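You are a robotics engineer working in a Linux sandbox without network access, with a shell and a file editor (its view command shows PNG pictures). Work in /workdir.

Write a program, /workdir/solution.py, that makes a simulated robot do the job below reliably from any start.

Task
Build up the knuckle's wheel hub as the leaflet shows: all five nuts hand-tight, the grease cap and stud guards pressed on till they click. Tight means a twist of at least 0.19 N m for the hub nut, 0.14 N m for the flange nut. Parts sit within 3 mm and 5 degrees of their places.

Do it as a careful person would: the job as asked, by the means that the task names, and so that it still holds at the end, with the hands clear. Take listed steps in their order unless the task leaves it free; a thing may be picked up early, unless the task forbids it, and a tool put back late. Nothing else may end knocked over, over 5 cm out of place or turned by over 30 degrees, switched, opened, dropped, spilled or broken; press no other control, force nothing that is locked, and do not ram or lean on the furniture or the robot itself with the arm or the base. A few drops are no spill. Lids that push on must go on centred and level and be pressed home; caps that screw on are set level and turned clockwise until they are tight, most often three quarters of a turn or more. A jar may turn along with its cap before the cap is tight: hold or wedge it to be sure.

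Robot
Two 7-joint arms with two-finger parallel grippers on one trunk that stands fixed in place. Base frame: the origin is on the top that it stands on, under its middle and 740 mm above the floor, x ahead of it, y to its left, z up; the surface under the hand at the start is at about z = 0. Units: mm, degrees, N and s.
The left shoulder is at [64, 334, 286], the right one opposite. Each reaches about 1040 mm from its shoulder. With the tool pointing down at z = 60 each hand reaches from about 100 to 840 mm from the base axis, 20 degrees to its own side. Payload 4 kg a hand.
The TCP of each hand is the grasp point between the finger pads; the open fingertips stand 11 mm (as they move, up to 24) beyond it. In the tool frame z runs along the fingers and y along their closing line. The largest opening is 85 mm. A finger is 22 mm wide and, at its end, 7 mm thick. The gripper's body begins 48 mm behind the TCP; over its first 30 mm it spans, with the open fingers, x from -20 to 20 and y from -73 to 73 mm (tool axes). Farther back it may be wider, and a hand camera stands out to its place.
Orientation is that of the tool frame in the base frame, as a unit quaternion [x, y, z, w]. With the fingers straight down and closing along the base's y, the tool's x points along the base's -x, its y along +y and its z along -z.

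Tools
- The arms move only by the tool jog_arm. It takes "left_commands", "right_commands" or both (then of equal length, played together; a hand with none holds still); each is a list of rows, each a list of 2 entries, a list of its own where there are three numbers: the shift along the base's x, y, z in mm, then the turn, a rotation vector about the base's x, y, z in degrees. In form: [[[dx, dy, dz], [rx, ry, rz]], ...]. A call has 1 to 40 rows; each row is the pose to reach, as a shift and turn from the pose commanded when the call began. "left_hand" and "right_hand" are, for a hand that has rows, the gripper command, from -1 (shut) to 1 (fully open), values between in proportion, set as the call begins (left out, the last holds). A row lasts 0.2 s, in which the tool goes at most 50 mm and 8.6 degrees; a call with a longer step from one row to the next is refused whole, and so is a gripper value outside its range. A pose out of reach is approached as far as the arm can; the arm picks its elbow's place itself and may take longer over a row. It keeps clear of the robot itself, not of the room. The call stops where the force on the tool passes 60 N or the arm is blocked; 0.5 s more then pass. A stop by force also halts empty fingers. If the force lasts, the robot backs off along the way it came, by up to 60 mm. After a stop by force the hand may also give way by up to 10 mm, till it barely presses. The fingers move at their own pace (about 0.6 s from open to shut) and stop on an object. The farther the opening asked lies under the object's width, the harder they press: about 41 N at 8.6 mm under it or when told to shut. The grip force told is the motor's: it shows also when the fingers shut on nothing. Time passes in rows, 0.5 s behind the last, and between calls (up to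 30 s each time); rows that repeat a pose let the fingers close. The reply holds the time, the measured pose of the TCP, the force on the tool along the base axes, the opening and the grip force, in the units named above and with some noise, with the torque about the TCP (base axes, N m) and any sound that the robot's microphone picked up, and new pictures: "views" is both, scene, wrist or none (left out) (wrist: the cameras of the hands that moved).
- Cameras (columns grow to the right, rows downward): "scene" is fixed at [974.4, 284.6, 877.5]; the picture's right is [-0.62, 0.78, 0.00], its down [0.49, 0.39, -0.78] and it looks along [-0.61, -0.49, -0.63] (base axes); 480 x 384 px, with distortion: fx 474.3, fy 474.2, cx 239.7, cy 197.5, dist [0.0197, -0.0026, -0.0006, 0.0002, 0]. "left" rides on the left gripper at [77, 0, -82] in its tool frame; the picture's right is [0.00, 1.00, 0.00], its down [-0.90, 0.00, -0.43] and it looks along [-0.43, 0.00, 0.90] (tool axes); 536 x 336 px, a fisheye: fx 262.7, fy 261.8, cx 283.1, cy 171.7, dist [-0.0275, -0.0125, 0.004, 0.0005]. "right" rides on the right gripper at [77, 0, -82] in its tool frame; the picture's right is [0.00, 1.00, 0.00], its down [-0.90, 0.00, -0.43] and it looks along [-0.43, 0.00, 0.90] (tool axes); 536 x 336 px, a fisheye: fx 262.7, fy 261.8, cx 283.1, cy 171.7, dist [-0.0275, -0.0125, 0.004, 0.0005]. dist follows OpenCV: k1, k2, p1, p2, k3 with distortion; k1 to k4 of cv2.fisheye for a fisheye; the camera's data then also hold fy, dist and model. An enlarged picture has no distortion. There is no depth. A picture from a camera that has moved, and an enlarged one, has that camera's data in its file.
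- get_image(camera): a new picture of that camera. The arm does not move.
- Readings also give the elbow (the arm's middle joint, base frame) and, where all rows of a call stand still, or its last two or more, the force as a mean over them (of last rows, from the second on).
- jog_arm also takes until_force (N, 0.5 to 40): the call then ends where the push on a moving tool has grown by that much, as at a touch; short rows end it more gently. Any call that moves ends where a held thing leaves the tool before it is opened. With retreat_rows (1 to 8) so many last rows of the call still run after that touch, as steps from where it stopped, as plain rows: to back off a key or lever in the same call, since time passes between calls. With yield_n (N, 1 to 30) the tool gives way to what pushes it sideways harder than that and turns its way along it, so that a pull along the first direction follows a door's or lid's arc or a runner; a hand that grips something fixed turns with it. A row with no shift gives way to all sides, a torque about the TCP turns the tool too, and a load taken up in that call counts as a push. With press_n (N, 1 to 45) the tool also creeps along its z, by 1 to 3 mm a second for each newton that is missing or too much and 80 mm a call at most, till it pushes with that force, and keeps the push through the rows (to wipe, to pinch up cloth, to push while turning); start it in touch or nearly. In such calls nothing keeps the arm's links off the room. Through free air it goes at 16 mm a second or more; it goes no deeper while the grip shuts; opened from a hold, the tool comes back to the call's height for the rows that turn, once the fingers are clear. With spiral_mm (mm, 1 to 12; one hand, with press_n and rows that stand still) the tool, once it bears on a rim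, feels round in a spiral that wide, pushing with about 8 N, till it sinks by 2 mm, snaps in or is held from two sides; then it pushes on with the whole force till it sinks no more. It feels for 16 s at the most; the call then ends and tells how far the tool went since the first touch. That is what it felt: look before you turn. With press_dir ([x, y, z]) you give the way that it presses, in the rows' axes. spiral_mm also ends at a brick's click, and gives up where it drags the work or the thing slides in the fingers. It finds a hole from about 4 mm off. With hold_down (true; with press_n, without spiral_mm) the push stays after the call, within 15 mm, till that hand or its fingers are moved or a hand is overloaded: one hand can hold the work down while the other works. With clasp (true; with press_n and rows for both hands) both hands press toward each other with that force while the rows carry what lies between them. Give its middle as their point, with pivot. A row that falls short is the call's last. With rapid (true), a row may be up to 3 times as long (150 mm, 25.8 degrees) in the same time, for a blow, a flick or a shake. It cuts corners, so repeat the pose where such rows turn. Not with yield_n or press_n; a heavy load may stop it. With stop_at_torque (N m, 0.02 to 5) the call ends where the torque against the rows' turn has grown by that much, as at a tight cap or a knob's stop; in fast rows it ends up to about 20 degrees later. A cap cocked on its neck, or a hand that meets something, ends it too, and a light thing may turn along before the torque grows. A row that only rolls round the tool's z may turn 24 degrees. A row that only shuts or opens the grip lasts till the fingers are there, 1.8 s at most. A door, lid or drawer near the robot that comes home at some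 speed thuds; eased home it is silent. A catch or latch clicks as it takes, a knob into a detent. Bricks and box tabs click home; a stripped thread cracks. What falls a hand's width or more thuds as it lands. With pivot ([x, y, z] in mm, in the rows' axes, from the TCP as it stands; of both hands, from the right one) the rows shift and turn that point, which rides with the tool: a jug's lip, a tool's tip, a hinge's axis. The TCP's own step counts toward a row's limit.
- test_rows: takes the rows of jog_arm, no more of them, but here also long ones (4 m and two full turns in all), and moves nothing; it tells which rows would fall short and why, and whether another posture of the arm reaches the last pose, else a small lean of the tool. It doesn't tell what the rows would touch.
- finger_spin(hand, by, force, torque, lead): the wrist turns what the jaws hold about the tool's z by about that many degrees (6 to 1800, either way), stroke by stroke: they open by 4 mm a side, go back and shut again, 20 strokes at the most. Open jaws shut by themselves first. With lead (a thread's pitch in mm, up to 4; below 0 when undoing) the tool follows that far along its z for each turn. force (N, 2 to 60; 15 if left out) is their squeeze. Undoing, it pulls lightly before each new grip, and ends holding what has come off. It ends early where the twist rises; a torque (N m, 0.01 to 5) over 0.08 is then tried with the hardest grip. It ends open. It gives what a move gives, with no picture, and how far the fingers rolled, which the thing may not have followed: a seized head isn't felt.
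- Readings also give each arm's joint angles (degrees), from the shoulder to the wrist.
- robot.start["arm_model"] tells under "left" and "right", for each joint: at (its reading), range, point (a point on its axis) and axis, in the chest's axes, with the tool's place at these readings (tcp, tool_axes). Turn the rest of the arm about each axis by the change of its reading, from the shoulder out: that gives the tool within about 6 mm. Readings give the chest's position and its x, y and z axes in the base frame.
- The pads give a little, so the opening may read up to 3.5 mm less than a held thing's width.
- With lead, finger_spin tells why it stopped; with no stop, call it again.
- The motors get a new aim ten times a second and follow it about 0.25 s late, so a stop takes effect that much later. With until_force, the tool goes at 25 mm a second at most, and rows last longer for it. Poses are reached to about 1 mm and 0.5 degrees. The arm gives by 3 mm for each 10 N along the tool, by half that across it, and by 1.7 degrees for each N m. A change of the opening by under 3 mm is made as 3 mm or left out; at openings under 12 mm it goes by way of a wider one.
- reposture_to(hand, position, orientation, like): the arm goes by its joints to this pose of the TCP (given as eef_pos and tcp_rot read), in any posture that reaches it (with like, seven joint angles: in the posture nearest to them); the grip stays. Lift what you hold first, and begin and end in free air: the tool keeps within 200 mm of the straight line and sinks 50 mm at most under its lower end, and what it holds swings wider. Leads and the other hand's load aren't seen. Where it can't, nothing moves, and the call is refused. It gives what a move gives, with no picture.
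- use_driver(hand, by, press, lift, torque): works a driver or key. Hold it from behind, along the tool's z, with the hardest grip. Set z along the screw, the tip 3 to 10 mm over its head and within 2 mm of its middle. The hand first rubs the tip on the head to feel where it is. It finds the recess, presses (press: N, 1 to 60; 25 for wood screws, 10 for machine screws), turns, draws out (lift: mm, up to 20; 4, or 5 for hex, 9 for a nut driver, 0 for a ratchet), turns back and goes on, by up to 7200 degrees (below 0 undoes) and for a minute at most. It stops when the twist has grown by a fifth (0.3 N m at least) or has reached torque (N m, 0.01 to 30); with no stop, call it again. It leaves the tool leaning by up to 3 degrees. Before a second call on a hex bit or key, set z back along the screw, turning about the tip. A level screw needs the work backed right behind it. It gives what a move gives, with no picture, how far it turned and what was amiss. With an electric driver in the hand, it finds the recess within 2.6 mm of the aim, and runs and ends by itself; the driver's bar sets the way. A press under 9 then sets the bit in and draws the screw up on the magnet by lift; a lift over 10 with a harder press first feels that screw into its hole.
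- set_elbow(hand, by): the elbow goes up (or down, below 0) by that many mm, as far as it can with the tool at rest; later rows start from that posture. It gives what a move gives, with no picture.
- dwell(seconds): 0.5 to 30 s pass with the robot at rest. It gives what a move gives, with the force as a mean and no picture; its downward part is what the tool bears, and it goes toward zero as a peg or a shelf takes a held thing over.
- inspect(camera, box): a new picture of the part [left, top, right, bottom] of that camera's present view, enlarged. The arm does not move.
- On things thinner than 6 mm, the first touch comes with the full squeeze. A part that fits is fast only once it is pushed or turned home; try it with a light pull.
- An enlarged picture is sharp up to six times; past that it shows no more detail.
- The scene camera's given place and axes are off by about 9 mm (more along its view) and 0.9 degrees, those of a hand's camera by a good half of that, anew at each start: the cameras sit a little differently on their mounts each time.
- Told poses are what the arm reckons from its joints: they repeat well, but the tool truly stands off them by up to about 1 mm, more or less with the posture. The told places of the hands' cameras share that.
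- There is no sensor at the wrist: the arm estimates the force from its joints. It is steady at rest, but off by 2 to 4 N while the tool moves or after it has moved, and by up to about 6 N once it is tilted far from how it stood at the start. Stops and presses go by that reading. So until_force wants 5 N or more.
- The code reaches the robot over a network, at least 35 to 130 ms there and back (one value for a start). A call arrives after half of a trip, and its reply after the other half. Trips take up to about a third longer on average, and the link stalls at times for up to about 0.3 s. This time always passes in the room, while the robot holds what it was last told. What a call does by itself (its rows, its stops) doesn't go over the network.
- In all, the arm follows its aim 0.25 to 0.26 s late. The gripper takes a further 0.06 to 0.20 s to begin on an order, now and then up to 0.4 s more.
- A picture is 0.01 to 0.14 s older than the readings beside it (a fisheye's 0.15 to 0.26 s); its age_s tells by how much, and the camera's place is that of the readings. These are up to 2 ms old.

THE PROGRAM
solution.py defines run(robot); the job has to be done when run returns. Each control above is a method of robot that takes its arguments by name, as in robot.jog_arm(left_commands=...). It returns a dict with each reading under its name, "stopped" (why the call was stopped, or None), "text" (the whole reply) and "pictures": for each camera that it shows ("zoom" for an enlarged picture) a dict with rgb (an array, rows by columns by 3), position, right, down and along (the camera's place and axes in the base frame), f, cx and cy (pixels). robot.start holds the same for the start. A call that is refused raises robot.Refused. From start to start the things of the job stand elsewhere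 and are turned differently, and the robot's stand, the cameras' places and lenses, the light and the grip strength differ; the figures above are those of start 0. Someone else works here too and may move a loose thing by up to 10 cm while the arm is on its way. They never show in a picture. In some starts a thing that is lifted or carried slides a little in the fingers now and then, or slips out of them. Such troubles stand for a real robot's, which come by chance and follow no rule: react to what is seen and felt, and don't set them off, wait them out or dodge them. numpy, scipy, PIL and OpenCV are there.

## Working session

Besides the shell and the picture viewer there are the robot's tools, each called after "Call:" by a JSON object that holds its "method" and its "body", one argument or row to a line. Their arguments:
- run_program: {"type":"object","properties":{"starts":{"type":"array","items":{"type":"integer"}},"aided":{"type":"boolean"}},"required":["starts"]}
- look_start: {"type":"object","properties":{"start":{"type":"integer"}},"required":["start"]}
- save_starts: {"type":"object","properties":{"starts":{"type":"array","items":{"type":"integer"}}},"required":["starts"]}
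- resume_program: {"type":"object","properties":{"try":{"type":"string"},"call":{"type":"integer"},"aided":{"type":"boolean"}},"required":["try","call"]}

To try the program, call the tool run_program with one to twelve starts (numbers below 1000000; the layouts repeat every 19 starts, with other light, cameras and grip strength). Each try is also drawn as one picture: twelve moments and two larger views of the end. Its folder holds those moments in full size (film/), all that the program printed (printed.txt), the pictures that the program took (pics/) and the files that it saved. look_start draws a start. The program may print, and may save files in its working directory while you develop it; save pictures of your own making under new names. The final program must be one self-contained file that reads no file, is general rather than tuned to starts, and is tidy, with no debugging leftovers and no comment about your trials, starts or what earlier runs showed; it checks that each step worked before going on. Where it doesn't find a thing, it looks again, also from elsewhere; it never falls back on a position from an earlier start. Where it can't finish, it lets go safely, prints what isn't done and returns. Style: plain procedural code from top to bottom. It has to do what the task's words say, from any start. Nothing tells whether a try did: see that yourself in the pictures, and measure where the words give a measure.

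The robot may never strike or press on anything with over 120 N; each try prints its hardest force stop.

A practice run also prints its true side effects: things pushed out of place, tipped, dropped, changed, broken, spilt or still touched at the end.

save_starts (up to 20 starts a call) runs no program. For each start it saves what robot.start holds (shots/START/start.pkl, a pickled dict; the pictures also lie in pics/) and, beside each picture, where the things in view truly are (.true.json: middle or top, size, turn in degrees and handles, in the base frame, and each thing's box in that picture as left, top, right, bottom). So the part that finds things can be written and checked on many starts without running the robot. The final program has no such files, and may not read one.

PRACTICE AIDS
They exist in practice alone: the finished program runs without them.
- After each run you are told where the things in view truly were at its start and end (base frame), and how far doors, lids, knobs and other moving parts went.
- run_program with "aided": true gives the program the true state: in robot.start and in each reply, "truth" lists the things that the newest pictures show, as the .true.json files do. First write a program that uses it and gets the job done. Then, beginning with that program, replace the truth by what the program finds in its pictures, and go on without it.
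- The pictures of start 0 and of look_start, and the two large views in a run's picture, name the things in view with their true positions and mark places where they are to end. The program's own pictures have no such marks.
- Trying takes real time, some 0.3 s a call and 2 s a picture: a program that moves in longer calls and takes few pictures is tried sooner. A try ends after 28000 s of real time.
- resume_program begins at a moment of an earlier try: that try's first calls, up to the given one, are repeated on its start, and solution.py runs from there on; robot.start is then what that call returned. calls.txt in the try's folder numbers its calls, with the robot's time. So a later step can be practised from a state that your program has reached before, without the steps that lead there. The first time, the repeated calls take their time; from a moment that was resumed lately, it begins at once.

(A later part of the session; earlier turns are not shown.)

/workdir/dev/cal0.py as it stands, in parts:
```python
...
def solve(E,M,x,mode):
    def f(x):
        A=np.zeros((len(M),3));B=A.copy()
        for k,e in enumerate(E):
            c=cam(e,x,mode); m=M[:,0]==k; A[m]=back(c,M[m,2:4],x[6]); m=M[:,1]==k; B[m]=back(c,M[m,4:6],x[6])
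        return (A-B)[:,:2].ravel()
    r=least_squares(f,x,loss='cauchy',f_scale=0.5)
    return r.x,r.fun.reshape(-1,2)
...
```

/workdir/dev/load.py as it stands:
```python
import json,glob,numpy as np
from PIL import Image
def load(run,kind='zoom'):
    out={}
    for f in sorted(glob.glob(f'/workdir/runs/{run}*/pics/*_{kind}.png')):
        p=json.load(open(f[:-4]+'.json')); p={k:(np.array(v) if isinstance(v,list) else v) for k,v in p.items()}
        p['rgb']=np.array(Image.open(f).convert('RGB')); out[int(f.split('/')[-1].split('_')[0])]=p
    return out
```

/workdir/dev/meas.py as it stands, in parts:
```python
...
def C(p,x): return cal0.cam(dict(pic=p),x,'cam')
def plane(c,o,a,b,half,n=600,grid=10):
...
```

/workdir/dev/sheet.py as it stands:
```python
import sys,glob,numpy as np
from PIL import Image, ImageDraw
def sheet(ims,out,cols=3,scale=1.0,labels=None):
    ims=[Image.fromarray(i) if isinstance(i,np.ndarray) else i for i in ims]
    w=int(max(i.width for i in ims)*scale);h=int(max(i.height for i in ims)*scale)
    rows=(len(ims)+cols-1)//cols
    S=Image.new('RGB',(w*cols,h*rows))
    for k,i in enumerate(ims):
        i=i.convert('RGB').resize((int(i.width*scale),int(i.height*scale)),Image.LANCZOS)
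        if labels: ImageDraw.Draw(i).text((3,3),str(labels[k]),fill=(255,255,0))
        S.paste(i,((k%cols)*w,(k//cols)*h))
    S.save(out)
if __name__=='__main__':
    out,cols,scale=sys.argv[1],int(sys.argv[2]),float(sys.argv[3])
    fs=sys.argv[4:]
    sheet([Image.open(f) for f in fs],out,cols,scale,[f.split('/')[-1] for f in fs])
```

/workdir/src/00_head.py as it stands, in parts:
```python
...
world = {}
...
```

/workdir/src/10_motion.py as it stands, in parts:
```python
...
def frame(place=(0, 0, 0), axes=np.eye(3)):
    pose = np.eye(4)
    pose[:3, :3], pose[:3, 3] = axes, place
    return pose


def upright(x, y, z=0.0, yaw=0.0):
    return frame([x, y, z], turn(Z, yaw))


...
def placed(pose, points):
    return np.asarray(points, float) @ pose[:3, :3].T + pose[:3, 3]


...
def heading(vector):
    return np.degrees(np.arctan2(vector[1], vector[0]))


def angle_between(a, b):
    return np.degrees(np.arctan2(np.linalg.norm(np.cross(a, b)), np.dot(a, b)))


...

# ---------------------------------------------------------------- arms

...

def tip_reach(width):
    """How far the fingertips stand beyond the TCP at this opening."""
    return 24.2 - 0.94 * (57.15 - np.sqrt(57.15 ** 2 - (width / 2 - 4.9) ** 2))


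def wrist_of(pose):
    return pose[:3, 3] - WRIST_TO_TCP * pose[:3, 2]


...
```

```bash
cd /workdir; ls runs/012_start1/pics/*zoom.png | xargs -n1 basename | tr '\n' ' '; python3 dev/sheet.py v/a.png 3 0.9 $(ls runs/012_start1/pics/*zoom.png | sed -n '2,4p;7p;9p;11p')
```

```text
079_zoom.png 082_zoom.png 084_zoom.png 087_zoom.png 090_zoom.png 095_zoom.png 097_zoom.png 102_zoom.png 105_zoom.png 110_zoom.png 112_zoom.png 115_zoom.png 118_zoom.png 121_zoom.png 
```

View /workdir/v/a.png

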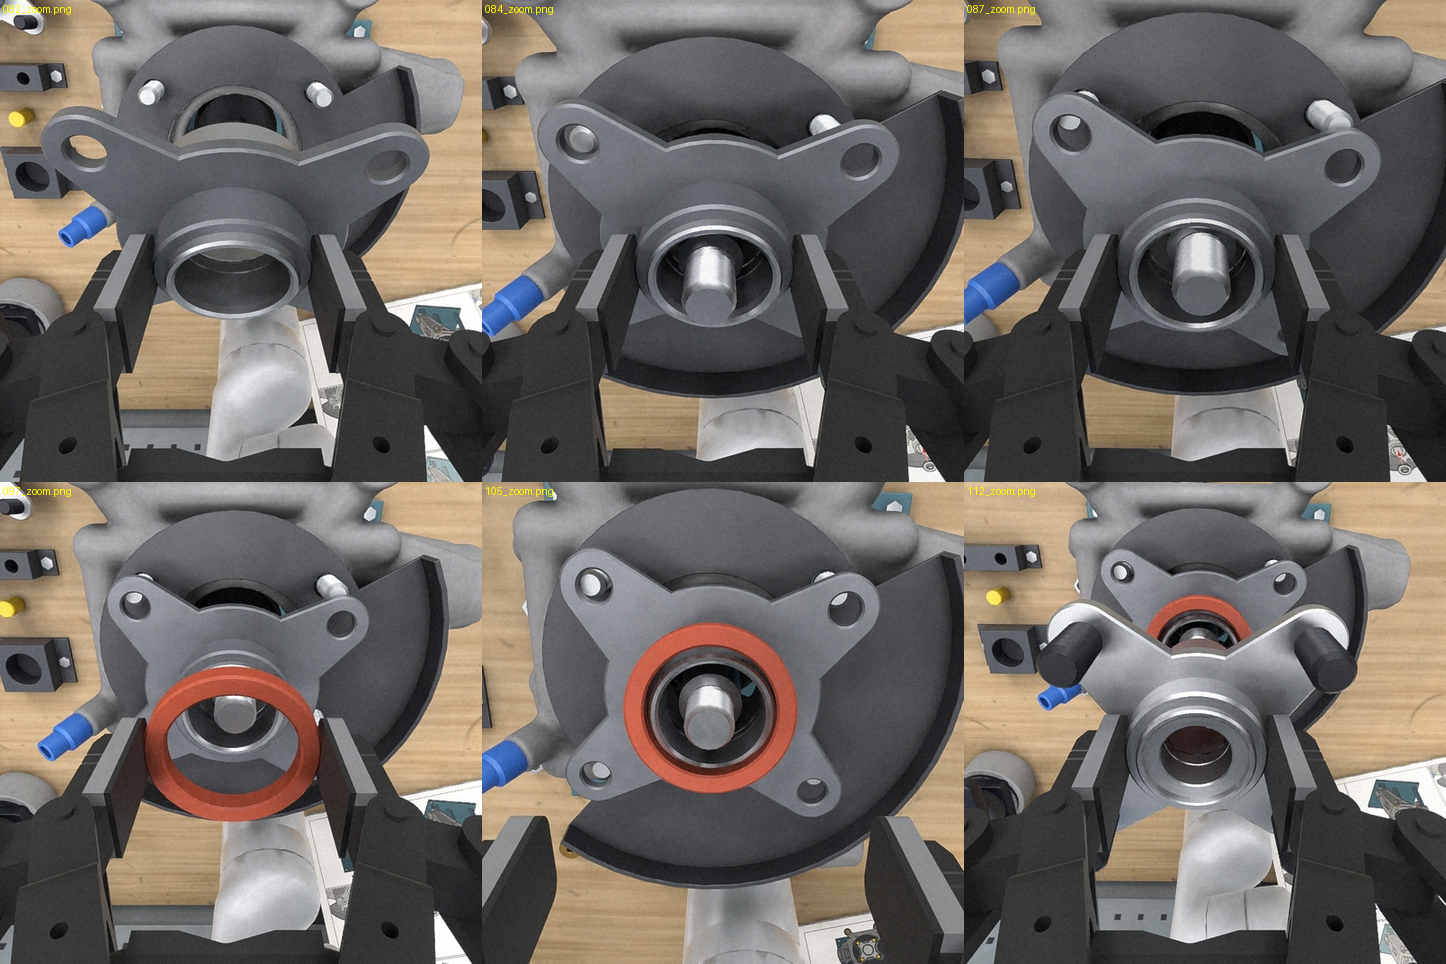

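```bash
cd /workdir; cat > /tmp/g.py <<'E'
import sys,pickle,numpy as np
sys.path.insert(0,'/workdir/dev')
from meas import *
L=[e for e in pickle.load(open('runs/008_start1/log.pkl','rb')) if e['tag']=='hand' and e['box'] is not None]
ims=[]
for e in L:
    s=e['state']; R=Rot.from_quat(s['right_tcp_rot']).as_matrix(); p=np.array(s['right_eef_pos'])
    c=C(e['pic'],np.zeros(6)); print(s['right_opening'],R.round(2),c['t'])
    ims.append(plane(c,p-R[:,2]*40+[0,0,0],[1,0,0],[0,0,1],110,n=660))
sheet(ims,'v/a.png',2)
E
python3 /tmp/g.py
```

```text
85.1 [[ 1.  0. -0.]
 [ 0. -1. -0.]
 [-0. -0. -1.]] [450.2 338.6 393.3]
17.3 [[ 0. -1.  0.]
 [-1. -0. -0.]
 [ 0. -0. -1.]] [450.1 338.4 393.3]
```

View /workdir/v/a.png

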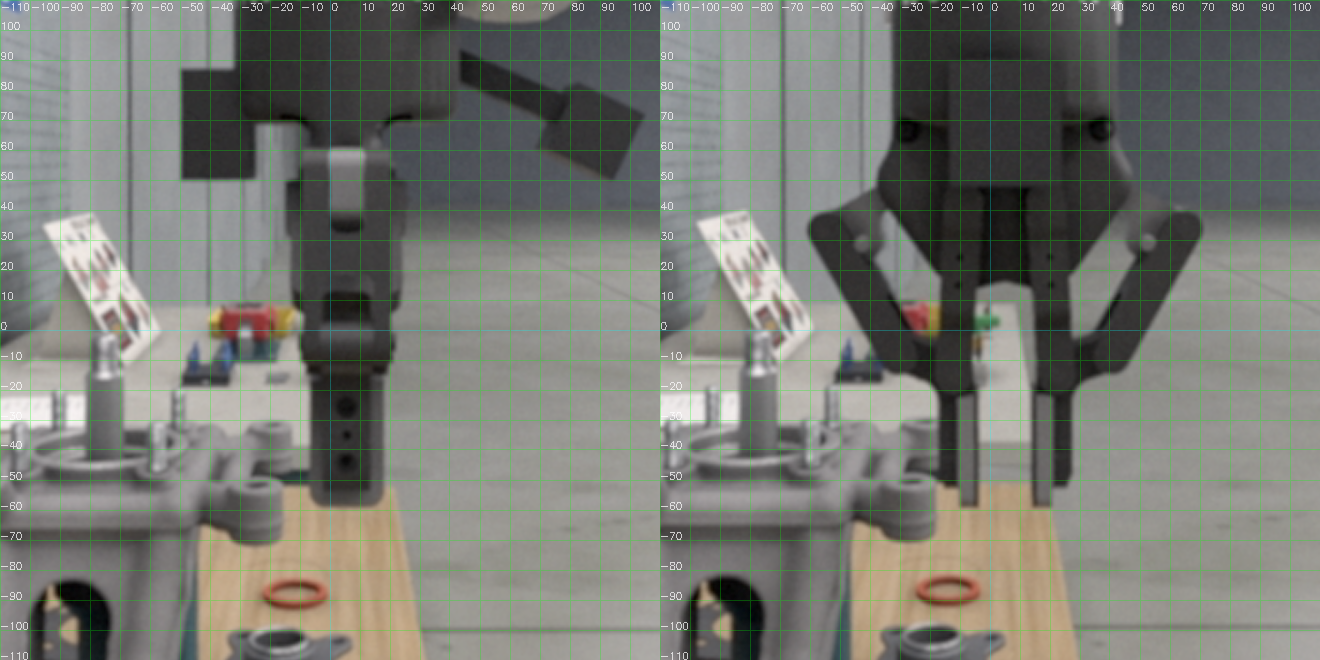

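```bash
cd /workdir; cat > src/05_shapes.py <<'E'
# ---------------------------------------------------------------- shapes

def lathe(profile, at=(0, 0)):
    """A round piece from (radius, height) pairs, bottom to top."""
    radii, heights = np.array(profile, float).T
    return dict(at=np.array(at, float), radii=radii, heights=heights)


def rod(radius, low, high, at=(0, 0)):
    return lathe([(radius, low), (radius, high)], at)


def prism(corners, low, high):
    """An upright piece over the convex hull of the corners."""
    corners = cv2.convexHull(np.array(corners, np.float32))[:, 0].astype(float)
    sides = np.roll(corners, -1, 0) - corners
    normals = sides[:, ::-1] * [1, -1] / np.linalg.norm(sides, axis=1)[:, None]
    return dict(corners=corners, normals=normals, limits=(normals * corners).sum(1), heights=np.array([low, high], float))


def block(x0, x1, y0, y1, low, high):
    return prism([(x0, y0), (x1, y0), (x1, y1), (x0, y1)], low, high)


def circle(radius, count, at=(0, 0), first=0.0, span=None):
    angles = np.radians(first + (np.arange(count) * 360 / count if span is None else np.linspace(0, span, count)))
    return np.array(at) + radius * np.stack([np.cos(angles), np.sin(angles)], 1)


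def four(x, y):
    return [(x, y), (-x, y), (-x, -y), (x, -y)]


def within(piece, points):
    z = points[..., 2]
    hit = (z >= piece['heights'][0]) & (z <= piece['heights'][-1])
    flat = points[hit][:, :2]
    if 'radii' in piece:
        hit[hit] = np.hypot(*(flat - piece['at']).T) <= np.interp(z[hit], piece['heights'], piece['radii'])
    else:
        hit[hit] = (flat @ piece['normals'].T <= piece['limits']).all(1)
    return hit


def solid_at(shape, points):
    hit = np.any([within(piece, points) for piece in shape['pieces']], 0)
    for hole in shape['holes']:
        hit[hit] = ~within(hole, points[hit])
    return hit


def corners_of(piece):
    if 'radii' in piece:
        return np.array([(*c, z) for r, z in zip(piece['radii'], piece['heights']) for c in circle(r, 24, piece['at'])])
    return np.array([(*c, z) for z in piece['heights'] for c in piece['corners']])


def lines_of(piece, spacing):
    """Points on the rims and corners of a piece, each with its tangent."""
    rows = []
    if 'radii' in piece:
        for radius, z in zip(piece['radii'], piece['heights']):
            rows += [(*(piece['at'] + radius * c), z, -c[1], c[0], 0)
                     for c in circle(1, max(16, int(2 * np.pi * radius / spacing)), first=z)]
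        return np.array(rows)
    low, high = piece['heights']
    for k, (a, b) in enumerate(zip(piece['corners'], np.roll(piece['corners'], -1, 0))):
        length = np.linalg.norm(b - a)
        count = max(1, round(length / spacing))
        rows += [(*(a + (b - a) * (i + 0.5) / count), z, *((b - a) / length), 0) for i in range(count) for z in (low, high)]
        if piece['normals'][k] @ piece['normals'][k - 1] < 0.8:
            rows += [(*a, z, 0, 0, 1) for z in np.arange(low + spacing / 2, high, spacing)]
    return np.array(rows)


def make_shape(pieces, holes=(), spacing=1.0, **facts):
    """A solid with its creases, and a cloud of points that fills it."""
    shape = dict(pieces=pieces, holes=holes, spacing=spacing, **facts)
    lines = np.vstack([lines_of(piece, spacing) for piece in [*pieces, *holes]])
    points, tangents = lines[:, :3], lines[:, 3:]
    across = np.cross(tangents, np.where(np.abs(tangents[:, 2:]) > 0.9, X, Z))
    ring = circle(1, 24, first=7.5)
    around = ring[:, :1, None] * across + ring[:, 1:, None] * np.cross(tangents, across)
    full = solid_at(shape, points + 0.15 * around)
    share = full.mean(0)
    crease = (share > 0.1) & (share < 0.9) & (np.abs(share - 0.5) > 0.06)
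    outward = (around * ~full[..., None]).sum(0)[crease]
    shape['creases'] = points[crease], tangents[crease], outward / np.linalg.norm(outward, axis=1)[:, None]
    shape['hull'] = np.vstack([corners_of(piece) for piece in pieces])
    low, high = shape['hull'].min(0), shape['hull'].max(0)
    cell = np.minimum(np.minimum(4.0, 2 * spacing), (high - low) / 10)
    grid = np.stack(np.meshgrid(*[np.arange(a + c / 2, b, c) for a, b, c in zip(low, high, cell)]), -1).reshape(-1, 3)
    shape['filling'] = grid[solid_at(shape, grid)]
    shape['middle'], shape['size'] = (low + high) / 2, high - low
    return shape


def edges_from(shape, eye):
    """The creases and outlines that an eye (in the shape's frame) sees, as points and tangents."""
    points, tangents, outward = ([part] for part in shape['creases'])
    for piece in shape['pieces']:
        if 'radii' not in piece:
            continue
        toward = eye[:2] - piece['at']
        for k in np.flatnonzero(np.diff(piece['radii']) == 0):
            radius = piece['radii'][k]
            z = np.arange(piece['heights'][k] + shape['spacing'] / 2, piece['heights'][k + 1], shape['spacing'])
            if radius >= np.linalg.norm(toward):
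                continue
            spread = np.degrees(np.arccos(radius / np.linalg.norm(toward)))
            for side in circle(1, 2, first=heading(toward) - spread, span=2 * spread):
                points.append(np.c_[np.tile(piece['at'] + radius * side, (len(z), 1)), z])
                tangents.append(np.tile(Z, (len(z), 1)))
                outward.append(np.tile([*side, 0], (len(z), 1)))
    points, tangents, outward = np.vstack(points), np.vstack(tangents), np.vstack(outward)
    rays = (eye - points) / np.linalg.norm(eye - points, axis=1)[:, None]
    steps = np.geomspace(0.3, np.linalg.norm(shape['size']), 40)
    seen = ~solid_at(shape, points + 0.12 * outward + steps[:, None, None] * rays).any(0)
    seen &= np.abs((rays * tangents).sum(1)) < 0.97
    return points[seen], tangents[seen]


def cloud_of(shape, pose):
    return placed(pose, np.vstack([shape['creases'][0][::2], shape['filling']]))

E
cat > src/07_models.py <<'E'
# ---------------------------------------------------------------- the things of the job

def eared(radius, ears, ear_radius, root, low, high):
    """A round flange with tapering ears."""
    return [rod(radius, low, high)] + [
        prism([*circle(ear_radius, 20, at), *circle(root, 2, first=heading(at) + 90)], low, high) for at in ears]


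def hexagon(across_flats, low, high, at=(0, 0), first=0.0):
    return prism(circle(across_flats / np.sqrt(3), 6, at, first), low, high)


STUDS = four(36, 43)
WHEEL_STUDS = four(34.6, 34.6)

SHAPES = {
    'spindle': make_shape(
        [lathe([(11, 232), (11, 273), (8, 276), (8, 290.6), (6.6, 292)])]
        + [lathe([(4.8, 232), (4.8, 250.8), (3.6, 252)], at) for at in STUDS]),
    'bush': make_shape(
        [lathe([(4.6, 0), (5.6, 1), (5.6, 20), (10, 20), (10, 29.2), (9.2, 30)])], [rod(3, -1, 31)], colour='bronze'),
    'sensor': make_shape(
        [lathe([(3.7, 0), (3.7, 12), (8, 12), (8, 26), (6, 28), (6, 38)])], [rod(3.8, 30, 39)], colour='blue'),
    'shield': make_shape(
        [rod(68, 0, 2), prism([(0, 0), *circle(99, 33, first=50, span=160)], 0, 2),
         prism([(0, 0), *circle(99, 33, first=50, span=160)], 2, 16)],
        [rod(39, -1, 3), rod(96, 2, 17)] + [rod(5.7, -1, 3, at[::-1]) for at in STUDS], 2.5, colour='dark'),
    'bearing': make_shape(
        [lathe([(31, 0), (31, 25), (26, 25), (26, 43.5), (22, 43.5), (22, 48)])]
        + eared(39, [at[::-1] for at in STUDS], 12, 24, 25, 31),
        [rod(18.7, -1, 49)] + [rod(5.7, 24, 32, at[::-1]) for at in STUDS], 2.0, colour='grey'),
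    'flange nut': make_shape([rod(10.5, 0, 2), hexagon(16, 2, 13)], [rod(5.8, -1, 14)], colour='grey'),
    'seal': make_shape([rod(28.5, 0, 8)], [rod(22, -1, 9)], 2.0, colour='red'),
    'hub': make_shape(
        [lathe([(18, 0), (18, 45), (24, 45), (24, 62), (19.5, 62), (19.5, 66)])]
        + eared(31, WHEEL_STUDS, 11, 20, 45, 51) + [lathe([(6, 51), (6, 74.6), (4.6, 76)], at) for at in WHEEL_STUDS],
        [rod(11.8, -1, 67), rod(17.3, 63.5, 67)], 2.0, colour='grey'),
    'washer': make_shape([rod(16, 0, 3)], [rod(8.5, -1, 4)], 1.5, colour='grey'),
    'hub nut': make_shape([hexagon(24, 0, 13, first=30)], [rod(8.6, -1, 14)], colour='brass'),
    'cap': make_shape([lathe([(21.6, 0), (21.6, 21), (20, 24)])], [rod(19.6, -1, 20)], 1.5, colour='grey'),
    'guard': make_shape([lathe([(8.6, 0), (8.6, 24), (7.8, 26)])], [rod(6, -1, 22)], colour='yellow'),
}


def gripper_boxes(width):
    """The hand as boxes in the tool frame: low and high corners."""
    half, tip = width / 2, tip_reach(width)
    finger = [(11, half, half + 7, tip - 38, tip), (11, half, half + 13.5, tip - 46, tip - 6),
              (15, half - 1, half + 26, tip - 50, tip - 39), (16, half - 1, min(half + 43, 74), tip - 66, tip - 45),
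              (20, half - 1, min(half + 58, 74), -80, tip - 64)]
    boxes = [[(-x, min(s * a, s * b), low), (x, max(s * a, s * b), high)] for x, a, b, low, high in finger for s in (1, -1)]
    return np.array(boxes + [[(-20, -45, -102), (20, 45, -48)], [(-56, -20, -125), (-20, 20, -84)],
                             [(30, -24, -130), (101, 24, -84)], [(30, -48, -180), (82, 48, -148)]])

E
cat > src/20_camera.py <<'E'

# ---------------------------------------------------------------- the hand's camera

def project(view, points):
    local = (points - view['pose'][:3, 3]) @ view['pose'][:3, :3]
    return view['centre'] + view['f'] * local[..., :2] / np.maximum(local[..., 2:], 1.0)


def outline_mask(view, point_sets, grow=2):
    mask = np.zeros(view['rgb'].shape[:2], np.uint8)
    for points in point_sets:
        pixels = np.clip(project(view, points), -5000, 5000).round().astype(np.int32)
        cv2.fillConvexPoly(mask, cv2.convexHull(pixels), 1)
    return cv2.dilate(mask, np.ones((2 * grow + 1,) * 2)) > 0


def shape_mask(view, shape, pose, grow=2):
    return outline_mask(view, [placed(pose, corners_of(piece)) for piece in shape['pieces']], grow)


def aim_view(view):
    """Sets the camera's pose from the mount, and masks the fingers."""
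    view['pose'] = view['tool'] @ world['mount']
    corners = [[(x, y, z) for x in box[:, 0] for y in box[:, 1] for z in box[:, 2]]
               for box in gripper_boxes(view['opening'])[:11]]
    view['fingers'] = outline_mask(view, [placed(view['tool'], box) for box in corners])


def make_view(picture, pose, width):
    tone = np.log(picture['rgb'].astype(np.float32) + 16)
    view = dict(rgb=picture['rgb'], tone=cv2.GaussianBlur(tone, (0, 0), 0.9), f=picture['f'],
                centre=np.array([picture['cx'], picture['cy']]), tool=pose, opening=width)
    aim_view(view)
    return view


def lookup(image, pixels, outside):
    column, row = np.round(pixels[..., 0]).astype(int), np.round(pixels[..., 1]).astype(int)
    inside = (column >= 2) & (row >= 2) & (column < image.shape[1] - 2) & (row < image.shape[0] - 2)
    return np.where(inside, image[row * inside, column * inside], outside)


def visible_edges(view, shape, pose, hidden):
    """The edges of a shape that show in a view, in the shape's frame, and their share of all that face it."""
    points, tangents = edges_from(shape, placed(np.linalg.inv(pose), view['pose'][:3, 3]))
    shown = ~lookup(hidden, project(view, placed(pose, points)), True)
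    return points[shown], tangents[shown], shown.mean() if len(shown) else 0.0


def edge_pulls(view, pose, points, tangents, reach):
    """For each edge point: how far across the nearest edge of the picture lies (pixels), how much that
    counts, and how the point's pixel moves with a shift of the point."""
    spots = placed(pose, points)
    pixels = project(view, spots)
    slopes = np.stack([(project(view, spots + 0.01 * axis) - pixels) / 0.01 for axis in (X, Y, Z)], 2)
    along = np.einsum('nij,nj->ni', slopes, tangents @ pose[:3, :3].T)
    normal = along[:, ::-1] * [1, -1] / np.linalg.norm(along, axis=1)[:, None]
    offsets = np.arange(-reach - 1, reach + 1.01, 0.5)
    probes = (pixels[:, None] + offsets[:, None] * normal[:, None]).astype(np.float32)
    sideways = (1.5 * normal[:, None, ::-1] * [1, -1]).astype(np.float32)
    tones = sum(cv2.remap(view['tone'], probes + k * sideways, None, cv2.INTER_LINEAR, borderMode=cv2.BORDER_REPLICATE)
                for k in (-1, 0, 1)) / 3
    steep = np.linalg.norm(tones[:, 2:] - tones[:, :-2], axis=2)
    before, here, after = steep[:, :-2], steep[:, 1:-1], steep[:, 2:]
    offsets = offsets[2:-2]
    merit = ((here >= before) & (here > after)) * np.minimum(here / 0.06, 1) * np.exp(-(offsets / reach) ** 2)
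    best, rows = merit.argmax(1), np.arange(len(spots))
    before, here, after = before[rows, best], here[rows, best], after[rows, best]
    fine = np.clip((before - after) / (2 * (before - 2 * here + after) - 1e-9), -1, 1)
    weight = (merit[rows, best] > 0) * np.clip((here - 0.015) / 0.05, 0, 1)
    return offsets[best] + 0.5 * fine, weight, np.einsum('ni,nij->nj', normal, slopes)


def nudged(pose, step, centre):
    """The pose after a small shift and a small turn (radians) about a centre."""
    spin = Rot.from_rotvec(step[3:]).as_matrix()
    return frame(centre + step[:3] + spin @ (pose[:3, 3] - centre), spin @ pose[:3, :3])


def fit(view, shape, pose, play, hidden, reach=2.5, axes=np.eye(3)):
    """Moves a shape onto its edges in the view. Play is how far it may be off, along and about the axes
    (mm, degrees); reach is how far edges are sought (mm). Gives the pose and the share of edges that agree."""
    scale = view['f'] / np.linalg.norm(placed(pose, shape['middle']) - view['pose'][:3, 3])
    freedom = np.kron(np.eye(2), axes) * np.r_[play[:3], np.radians(play[3:])]
    moved = np.zeros(6)
    for turn_count, pixels in enumerate(np.geomspace(max(reach * scale, 2.0), 1.5, 8)):
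        if turn_count % 3 == 0:
            points, tangents, _ = visible_edges(view, shape, pose, hidden)
        if len(points) < 12:
            return pose, 0.0
        centre = placed(pose, shape['middle'])
        pull, weight, slope = edge_pulls(view, pose, points, tangents, np.ceil(2 * pixels) / 2)
        rows = np.c_[slope, np.cross(placed(pose, points) - centre, slope)] @ freedom
        step = np.zeros(6)
        for _ in range(4):
            trust = 0.15 * weight / (1 + ((pull - rows @ step) / (0.4 * pixels)) ** 2)
            step = np.linalg.solve(rows.T @ (rows * trust[:, None]) + np.eye(6), rows.T @ (trust * pull) - moved)
        moved += step
        pose = nudged(pose, freedom @ step, centre)
    return pose, float(np.mean(weight * np.exp(-0.5 * (pull - rows @ step) ** 2)))
E
python3 - <<'E'
s=open('/workdir/src/10_motion.py').read()
i=s.index('# ---------------------------------------------------------------- arms')
open('/workdir/src/02_frames.py','w').write(s[:i])
t=s[i:]
a=t.index('def tip_reach'); b=t.index('def wrist_of')
tip=t[a:b]; t=t[:a]+t[b:]
open('/workdir/src/10_motion.py','w').write('\n'+t)
m=open('/workdir/src/07_models.py').read().replace('def gripper_boxes',tip+'def gripper_boxes')
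open('/workdir/src/07_models.py','w').write('\n'+m)
E
cat > dev/core.py <<'E'
import glob,sys,pickle,time,json
sys.path.insert(0,'/workdir/dev')
exec(''.join(open(f).read() for f in sorted(glob.glob('/workdir/src/*.py'))))
from sheet import sheet
np.set_printoptions(precision=2,suppress=True,linewidth=170)
NOM=frame([77,0,-82],Rot.from_matrix(np.array([[0,1,0],[-.9033,0,-.429],[-.429,0,.9033]]).T).as_matrix())
def mount_from(x): return NOM@frame(x[:3],Rot.from_rotvec(x[3:6],degrees=True).as_matrix())
def mount_to(M):
    D=np.linalg.inv(NOM)@M; return np.r_[D[:3,3],Rot.from_matrix(D[:3,:3]).as_rotvec(degrees=True)]
world['mount']=mount_from([1.58,5.79,-1.72,-0.27,0.47,-0.14])
def V(e):
    s=e['state'];h=e['hand']
    return make_view(e['pic'],frame(s[h+'_eef_pos'],Rot.from_quat(s[h+'_tcp_rot']).as_matrix()),s[h+'_opening'])
def L(run): return [e for e in pickle.load(open(glob.glob(f'/workdir/runs/{run}*/log.pkl')[0],'rb')) if e['box'] is not None]
def overlay(v,items,scale=1,mask=None,crop=None):
    im=cv2.resize((255*(v['rgb']/255.)**.8).astype(np.uint8),None,fx=scale,fy=scale,interpolation=cv2.INTER_CUBIC)
    if mask is not None:
        m=cv2.resize(mask.astype(np.uint8),None,fx=scale,fy=scale,interpolation=cv2.INTER_NEAREST)
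        im[cv2.morphologyEx(m,cv2.MORPH_GRADIENT,np.ones((2,2)))>0]=(0,160,255)
    U=[]
    for sh,P in items:
        sh=SHAPES[sh] if isinstance(sh,str) else sh
        p,t,_=visible_edges(v,sh,P,np.zeros_like(v['fingers']) if mask is None else mask)
        for u in project(v,placed(P,p)):
            q=np.round((u+.5)*scale-.5).astype(int); U.append(q); im[q[1]:q[1]+1+(scale>1),q[0]:q[0]+1+(scale>1)]=(255,0,0) if sh.get('colour') not in('red','bronze') else (0,255,0)
    if crop and U:
        U=np.array(U); c=(U.min(0)+U.max(0))//2; r=int((U.max(0)-U.min(0)).max()*.56)
        im=cv2.resize(cv2.getRectSubPix(im,(2*r,2*r),(float(c[0]),float(c[1]))),(crop,crop),interpolation=cv2.INTER_AREA)
    return im
def pr(P):
    return np.r_[P[:3,3],heading(P[:3,0]),angle_between(P[:3,2],Z)]
E
cat > /tmp/a.py <<'E'
exec(open('/workdir/dev/core.py').read())
for k,s in SHAPES.items(): print(k,len(s['creases'][0]),len(s['filling']),end='; ')
ims=[]
for e in L('005')[:5]:
    v=V(e); t=time.time(); P,q=fit(v,SHAPES['spindle'],upright(314,-300),[3,3,3,1,1,1],v['fingers']); print(e['tag'],pr(P),round(q,2),round(time.time()-t,2))
    R=np.array([e['pic'][k] for k in('right','down','along')]).T
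    print('   told cam vs tcp',mount_to(np.linalg.inv(v['tool'])@frame(e['pic']['position'],R)),R[:,0])
    if len(ims)<1: ims.append(overlay(v,[('spindle',P)],2,v['fingers'],700))
E_=L('012'); e=E_[1]; v=V(e); print(e['tag'])
P,q=fit(v,SHAPES['bearing'],upright(313,-299.6,301.4,-95),[2,2,2,1,1,3],v['fingers']); print(pr(P),q)
ims.append(overlay(v,[('bearing',P)],2,v['fingers'],700))
sheet(ims,'v/a.png',2)
E
python3 /tmp/a.py
```

```text
spindle 607 3313; bush 279 580; sensor 243 872; shield 577 1503; bearing 857 1710; flange nut 304 326; seal 178 660; hub 976 1481; washer 134 710; hub nut 246 700; cap 345 530; guard 140 684; K [ 315.82 -300.08   -1.61   -0.13    0.34] 0.62 0.03
   told cam vs tcp [-0.33  0.6   0.45 -0.15 -0.    0.1 ] [ 0. -1.  0.]
K [ 315.64 -298.4    -1.73   -0.19    0.47] 0.6 0.03
   told cam vs tcp [-0.54  0.23  0.42 -0.24 -0.05  0.06] [ 0.86 -0.51 -0.  ]
K [ 313.89 -298.43   -1.51   -0.14    0.41] 0.63 0.04
   told cam vs tcp [-0.4  -0.15  0.34 -0.13 -0.06  0.06] [ 0.87  0.5  -0.01]
K [ 315.07 -300.55   -1.48   -0.27    0.26] 0.62 0.04
   told cam vs tcp [0.68 0.49 0.17 0.   0.03 0.04] [-0.87 -0.5  -0.  ]
K [ 313.96 -300.41   -1.72   -0.23    0.21] 0.59 0.03
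   told cam vs tcp [ 0.74 -0.22 -0.07 -0.02 -0.03  0.04] [-0.87  0.5   0.  ]
bearing over
[ 312.84 -299.38  301.63  -95.4     0.59] 0.2345616174879894
```

View /workdir/v/a.png

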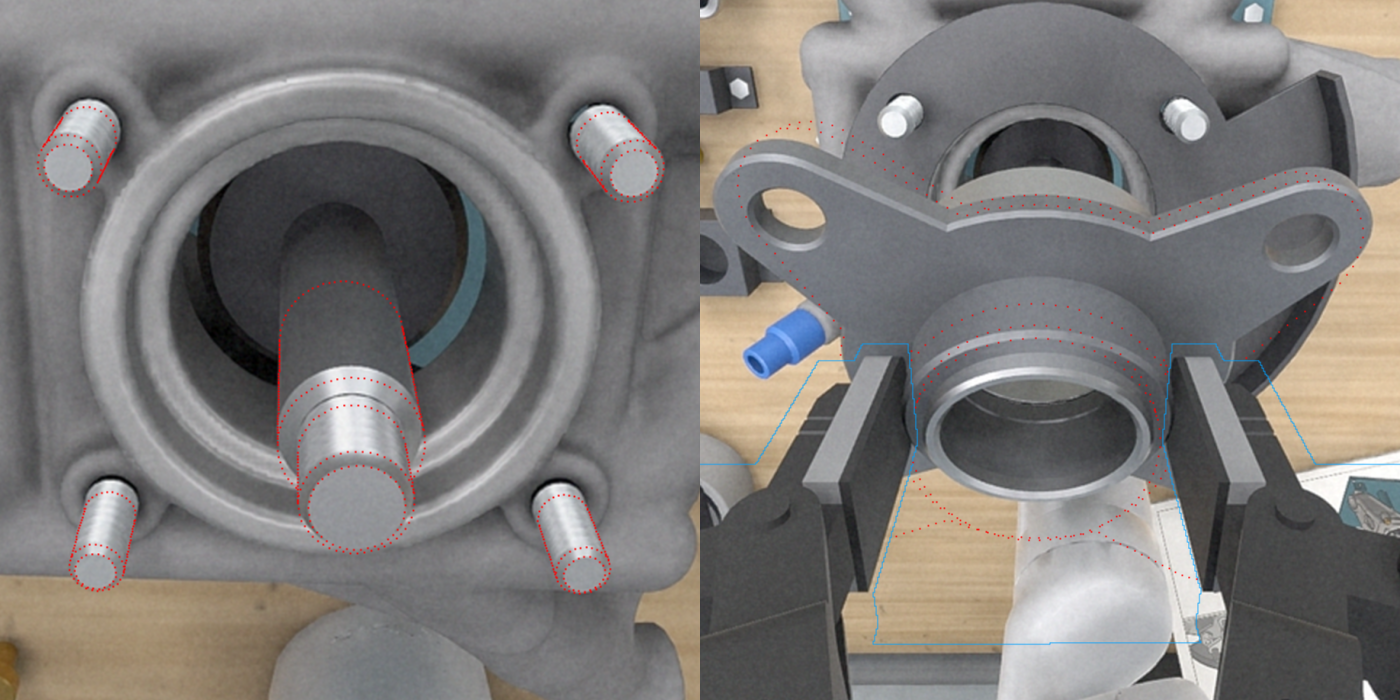

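```bash
cd /workdir; cat > /tmp/a.py <<'E'
exec(open('/workdir/dev/core.py').read())
Es=[e for e in L('005') if e['tag']=='K']+[e for e in L('008') if e['tag']=='all']+[e for e in L('009') if e['tag'] in('shield done',)]+[e for e in L('010') if e['tag'] in('bush side','nut done','nut over','bearing done')]
rows=[]
for e in Es:
    v=V(e); P,q=fit(v,SHAPES['spindle'],upright(315,-300,-1),[3,3,3,1,1,1],v['fingers'])
    R=Rot.from_matrix(np.array([e['pic'][k] for k in('right','down','along')]).T).as_matrix()
    camK=np.linalg.inv(P)@v['pose']
    rows.append((camK,v['tool'],frame(e['pic']['position'],R)@np.linalg.inv(NOM),q)); print(e['tag'],pr(P),round(q,2),round(heading(v['tool'][:3,0])),(np.linalg.inv(v['tool'])@rows[-1][2])[:3,3])
print(Es[0]['pic']['right'].tolist(),Es[0]['pic']['position'].tolist())
rows=[r for r in rows if r[3]>0.45]
for m in (1,2):
    def f(x):
        out=[]
        for r in rows:
            Kp=r[m]@mount_from(x[:6])@np.linalg.inv(r[0]); D=np.linalg.inv(upright(*x[6:]))@Kp
            out.append(np.r_[placed(D,[0,0,260])-[0,0,260],Rot.from_matrix(D[:3,:3]).as_rotvec(degrees=True)*2])
        return np.array(out).ravel()
    r=least_squares(f,[0,0,0,0,0,0,315,-300,0,0]); print(m,r.x,'\n',r.fun.reshape(-1,6).std(0))
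    print(r.fun.reshape(-1,6)[:,:3].T)
E
python3 /tmp/a.py
```

```text
K [ 315.9  -300.1    -1.61   -0.13    0.36] 0.62 0 [-0.94 -0.39 -0.04]
K [ 315.66 -298.38   -1.74   -0.19    0.48] 0.6 60 [-0.73 -0.67 -0.05]
K [ 313.9  -298.43   -1.53   -0.13    0.41] 0.63 120 [-0.19 -0.55  0.19]
K [ 315.06 -300.55   -1.49   -0.27    0.26] 0.62 -60 [-0.51  0.72 -0.06]
K [ 313.96 -300.41   -1.75   -0.23    0.21] 0.59 -120 [0.2  0.65 0.01]
all [ 316.05 -301.65   -2.91   -0.27    0.43] 0.7 -70 [-0.52  0.55  0.42]
all [ 317.47 -300.01   -2.42   -0.08    0.63] 0.72 0 [-1.05  0.31 -0.12]
all [ 314.18 -298.22   -2.52   -0.21    0.37] 0.72 90 [ 0.26 -0.72  0.15]
shield done [ 317.31 -297.18   -2.28   -0.24    0.51] 0.76 -11 [-0.62 -0.09  0.16]
bush side [ 314.3  -300.42   -0.93   -0.21    0.16] 0.6 11 [-1.36 -0.4   0.57]
bearing done [ 317.33 -299.5    -0.82   -0.27    0.41] 0.71 13 [-1.04 -0.49 -0.9 ]
nut over [ 314.46 -299.18   -1.     -0.2     0.17] 0.52 0 [-1.03 -0.53 -0.05]
nut done [ 314.42 -297.72   -2.37   -0.17    0.55] 0.61 0 [-0.8  -0.15  0.39]
nut over [ 313.51 -299.93   -1.24   -0.04    0.15] 0.56 0 [-0.85 -0.3  -0.15]
nut done [ 316.7  -299.52   -1.52   -0.05    0.54] 0.55 26 [-0.85 -0.29  0.41]
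[0.0024, -1.0, 0.0027] [405.8, -288.8, 441.9]
1 [   0.87    5.43   -3.4    -0.53    0.72   -0.43  314.63 -300.1     0.      0.19] 
 [0.43 0.29 0.6  0.33 0.42 0.14]
[[-0.13 -0.11 -0.35 -0.26 -0.08 -0.18 -0.21 -0.28  0.54 -0.01  1.17  0.72 -0.29 -0.22 -0.31]
 [-0.16  0.06 -0.08  0.11  0.13  0.13  0.   -0.03  0.92 -0.29 -0.44 -0.03 -0.23 -0.11  0.01]
 [ 0.16  0.01  0.13  0.22 -0.12 -1.09 -0.61 -0.68 -0.78  0.64  0.99  0.93 -0.45  0.54  0.12]]
2 [   0.98    5.93   -4.35   -0.4     0.71   -0.47  313.87 -300.11    0.89    0.18] 
 [0.44 0.35 0.86 0.34 0.38 0.13]
[[-0.18 -0.28 -0.04 -0.34 -0.25 -0.3  -0.19 -0.23  0.49 -0.02  1.29  0.64 -0.19 -0.11 -0.3 ]
 [ 0.09 -0.26 -0.34 -0.23  0.01  0.17 -0.33  0.39  0.95 -0.08 -0.33  0.36 -0.27  0.08 -0.2 ]
 [ 0.22  0.11 -0.03  0.3  -0.09 -1.5  -0.49 -0.82 -0.92  0.56  2.15  0.95 -0.78  0.66 -0.3 ]]
```

```bash
cd /workdir; sed -i 's/^world\[.mount.\]=.*/world["mount"]=mount_from([0.87,5.43,-3.4,-0.53,0.72,-0.43])/' dev/core.py; cat >> dev/core.py <<'E'
from load import load
def V6(p):
    R=Rot.from_matrix(np.array([p[k] for k in('right','down','along')]).T).as_matrix()
    return make_view(p,frame(p['position'],R)@np.linalg.inv(NOM),85)
TR={'shield':[upright(255,-596.5,0,-2)],'bearing':[upright(405,-465,0,-82)],'seal':[upright(410,-659)],'hub':[upright(409,-74,0,98)],'washer':[upright(215,85,12)],
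 'bush':[upright(485,-288),upright(80,-175)],'sensor':[upright(195,176)],'flange nut':[upright(158,-145,0,40),upright(244,10,0,-170),upright(294,-160,0,-123),upright(450,162,0,-13)],
 'hub nut':[upright(314,173,0,-91)],'cap':[upright(420,-288)],'guard':[upright(281,-61),upright(373,92)]}
def part_views():
    out={}
    vs=[V6(p) for p in load('006').values() if p['rgb'].shape[0]==536]+[V(e) for e in L('007') if e['pic']['rgb'].shape[0]==536]
    for v in vs:
        for k,Ps in TR.items():
            for P in Ps:
                u=project(v,placed(P,SHAPES[k]['hull']))
                if u.min()>-40 and u.max()<576 and np.ptp(u,axis=0).max()>150: out.setdefault(k,[]).append((v,P))
    return out
E
cat > /tmp/a.py <<'E'
exec(open('/workdir/dev/core.py').read())
PV=part_views(); ims=[];lab=[]
for k,l in PV.items():
    best=None
    for v,P in l:
        Q,q=fit(v,SHAPES[k],P,[3,3,.3,.1,.1,3],v['fingers'],3); print(k,pr(Q)-pr(P),round(q,2))
        if best is None or q>best[0]: best=(q,v,Q)
    ims.append(overlay(best[1],[(k,best[2])],2,best[1]['fingers'],380)); lab.append(k)
sheet(ims,'v/a.png',4,1,lab)
E
python3 /tmp/a.py
```

```text
cap [-2.08 -0.49 -0.04  0.    0.02] 0.85
cap [-1.56 -0.39  0.16  0.01  0.01] 0.57
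cap [-0.5  -0.27  0.29 -0.    0.05] 0.62
cap [-0.25 -0.22  0.43 -0.01  0.05] 0.59
bush [-3.39 -0.86  0.14  0.    0.01] 0.67
bush [-4.93 -0.71  0.4   0.01  0.01] 0.43
shield [ 0.09 -1.71  0.06 -0.07  0.01] 0.29
shield [-0.89 -0.88 -0.04  0.33  0.01] 0.78
shield [-0.07 -0.57  0.15 -0.03  0.  ] 0.56
shield [-1.03 -1.12  0.21  0.18  0.02] 0.62
bearing [-3.03 -3.1   0.16 -1.7   0.01] 0.71
bearing [-1.83  0.7  -0.09 -0.11  0.07] 0.57
bearing [ 0.12  1.64  0.07 -0.19  0.02] 0.57
bearing [-1.86 -0.93 -0.17 -0.18  0.02] 0.57
hub [ 2.69 -2.26 -0.18 -1.6   0.01] 0.38
hub [0. 0. 0. 0. 0.] 0.0
hub [-1.26 -1.21  0.01  0.09  0.  ] 0.39
hub [-1.39 -1.11  0.21  0.09  0.03] 0.5
hub [-1.68 -0.29 -0.04  0.01  0.01] 0.46
hub [ 0.26  0.2  -0.13  0.08  0.01] 0.43
seal [-1.97 -0.14  0.11 -0.    0.01] 0.91
seal [-0.98  0.41  0.02  0.    0.01] 0.78
seal [-2.49 -1.14  0.24 -0.    0.03] 0.68
guard [-2.23 -1.49  0.02  0.    0.01] 0.6
guard [-2.44 -0.24  0.01 -0.    0.01] 0.77
guard [ 0.93 -1.89  0.02  0.    0.  ] 0.55
flange nut [0. 0. 0. 0. 0.] 0.0
flange nut [ 0.51 -1.73  0.02  0.44  0.  ] 0.37
flange nut [-0.38 -1.2   0.01  2.79  0.01] 0.24
flange nut [ 0.77 -0.66  0.05  2.88  0.01] 0.28
flange nut [ 0.57 -0.86  0.04  2.83  0.01] 0.43
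washer [-0.   -2.13 -0.    0.    0.  ] 0.76
washer [ 0.35 -1.79  0.12 -0.    0.01] 0.58
washer [-0.2  -0.89  0.12 -0.    0.01] 0.63
sensor [ 0.09 -1.27  0.03  0.02  0.02] 0.53
sensor [-0.65 -0.27  0.09  0.    0.02] 0.54
hub nut [ 0.31 -0.66 -0.03  0.14  0.  ] 0.7
hub nut [-0.15  0.31 -0.12 -0.46  0.01] 0.7
```

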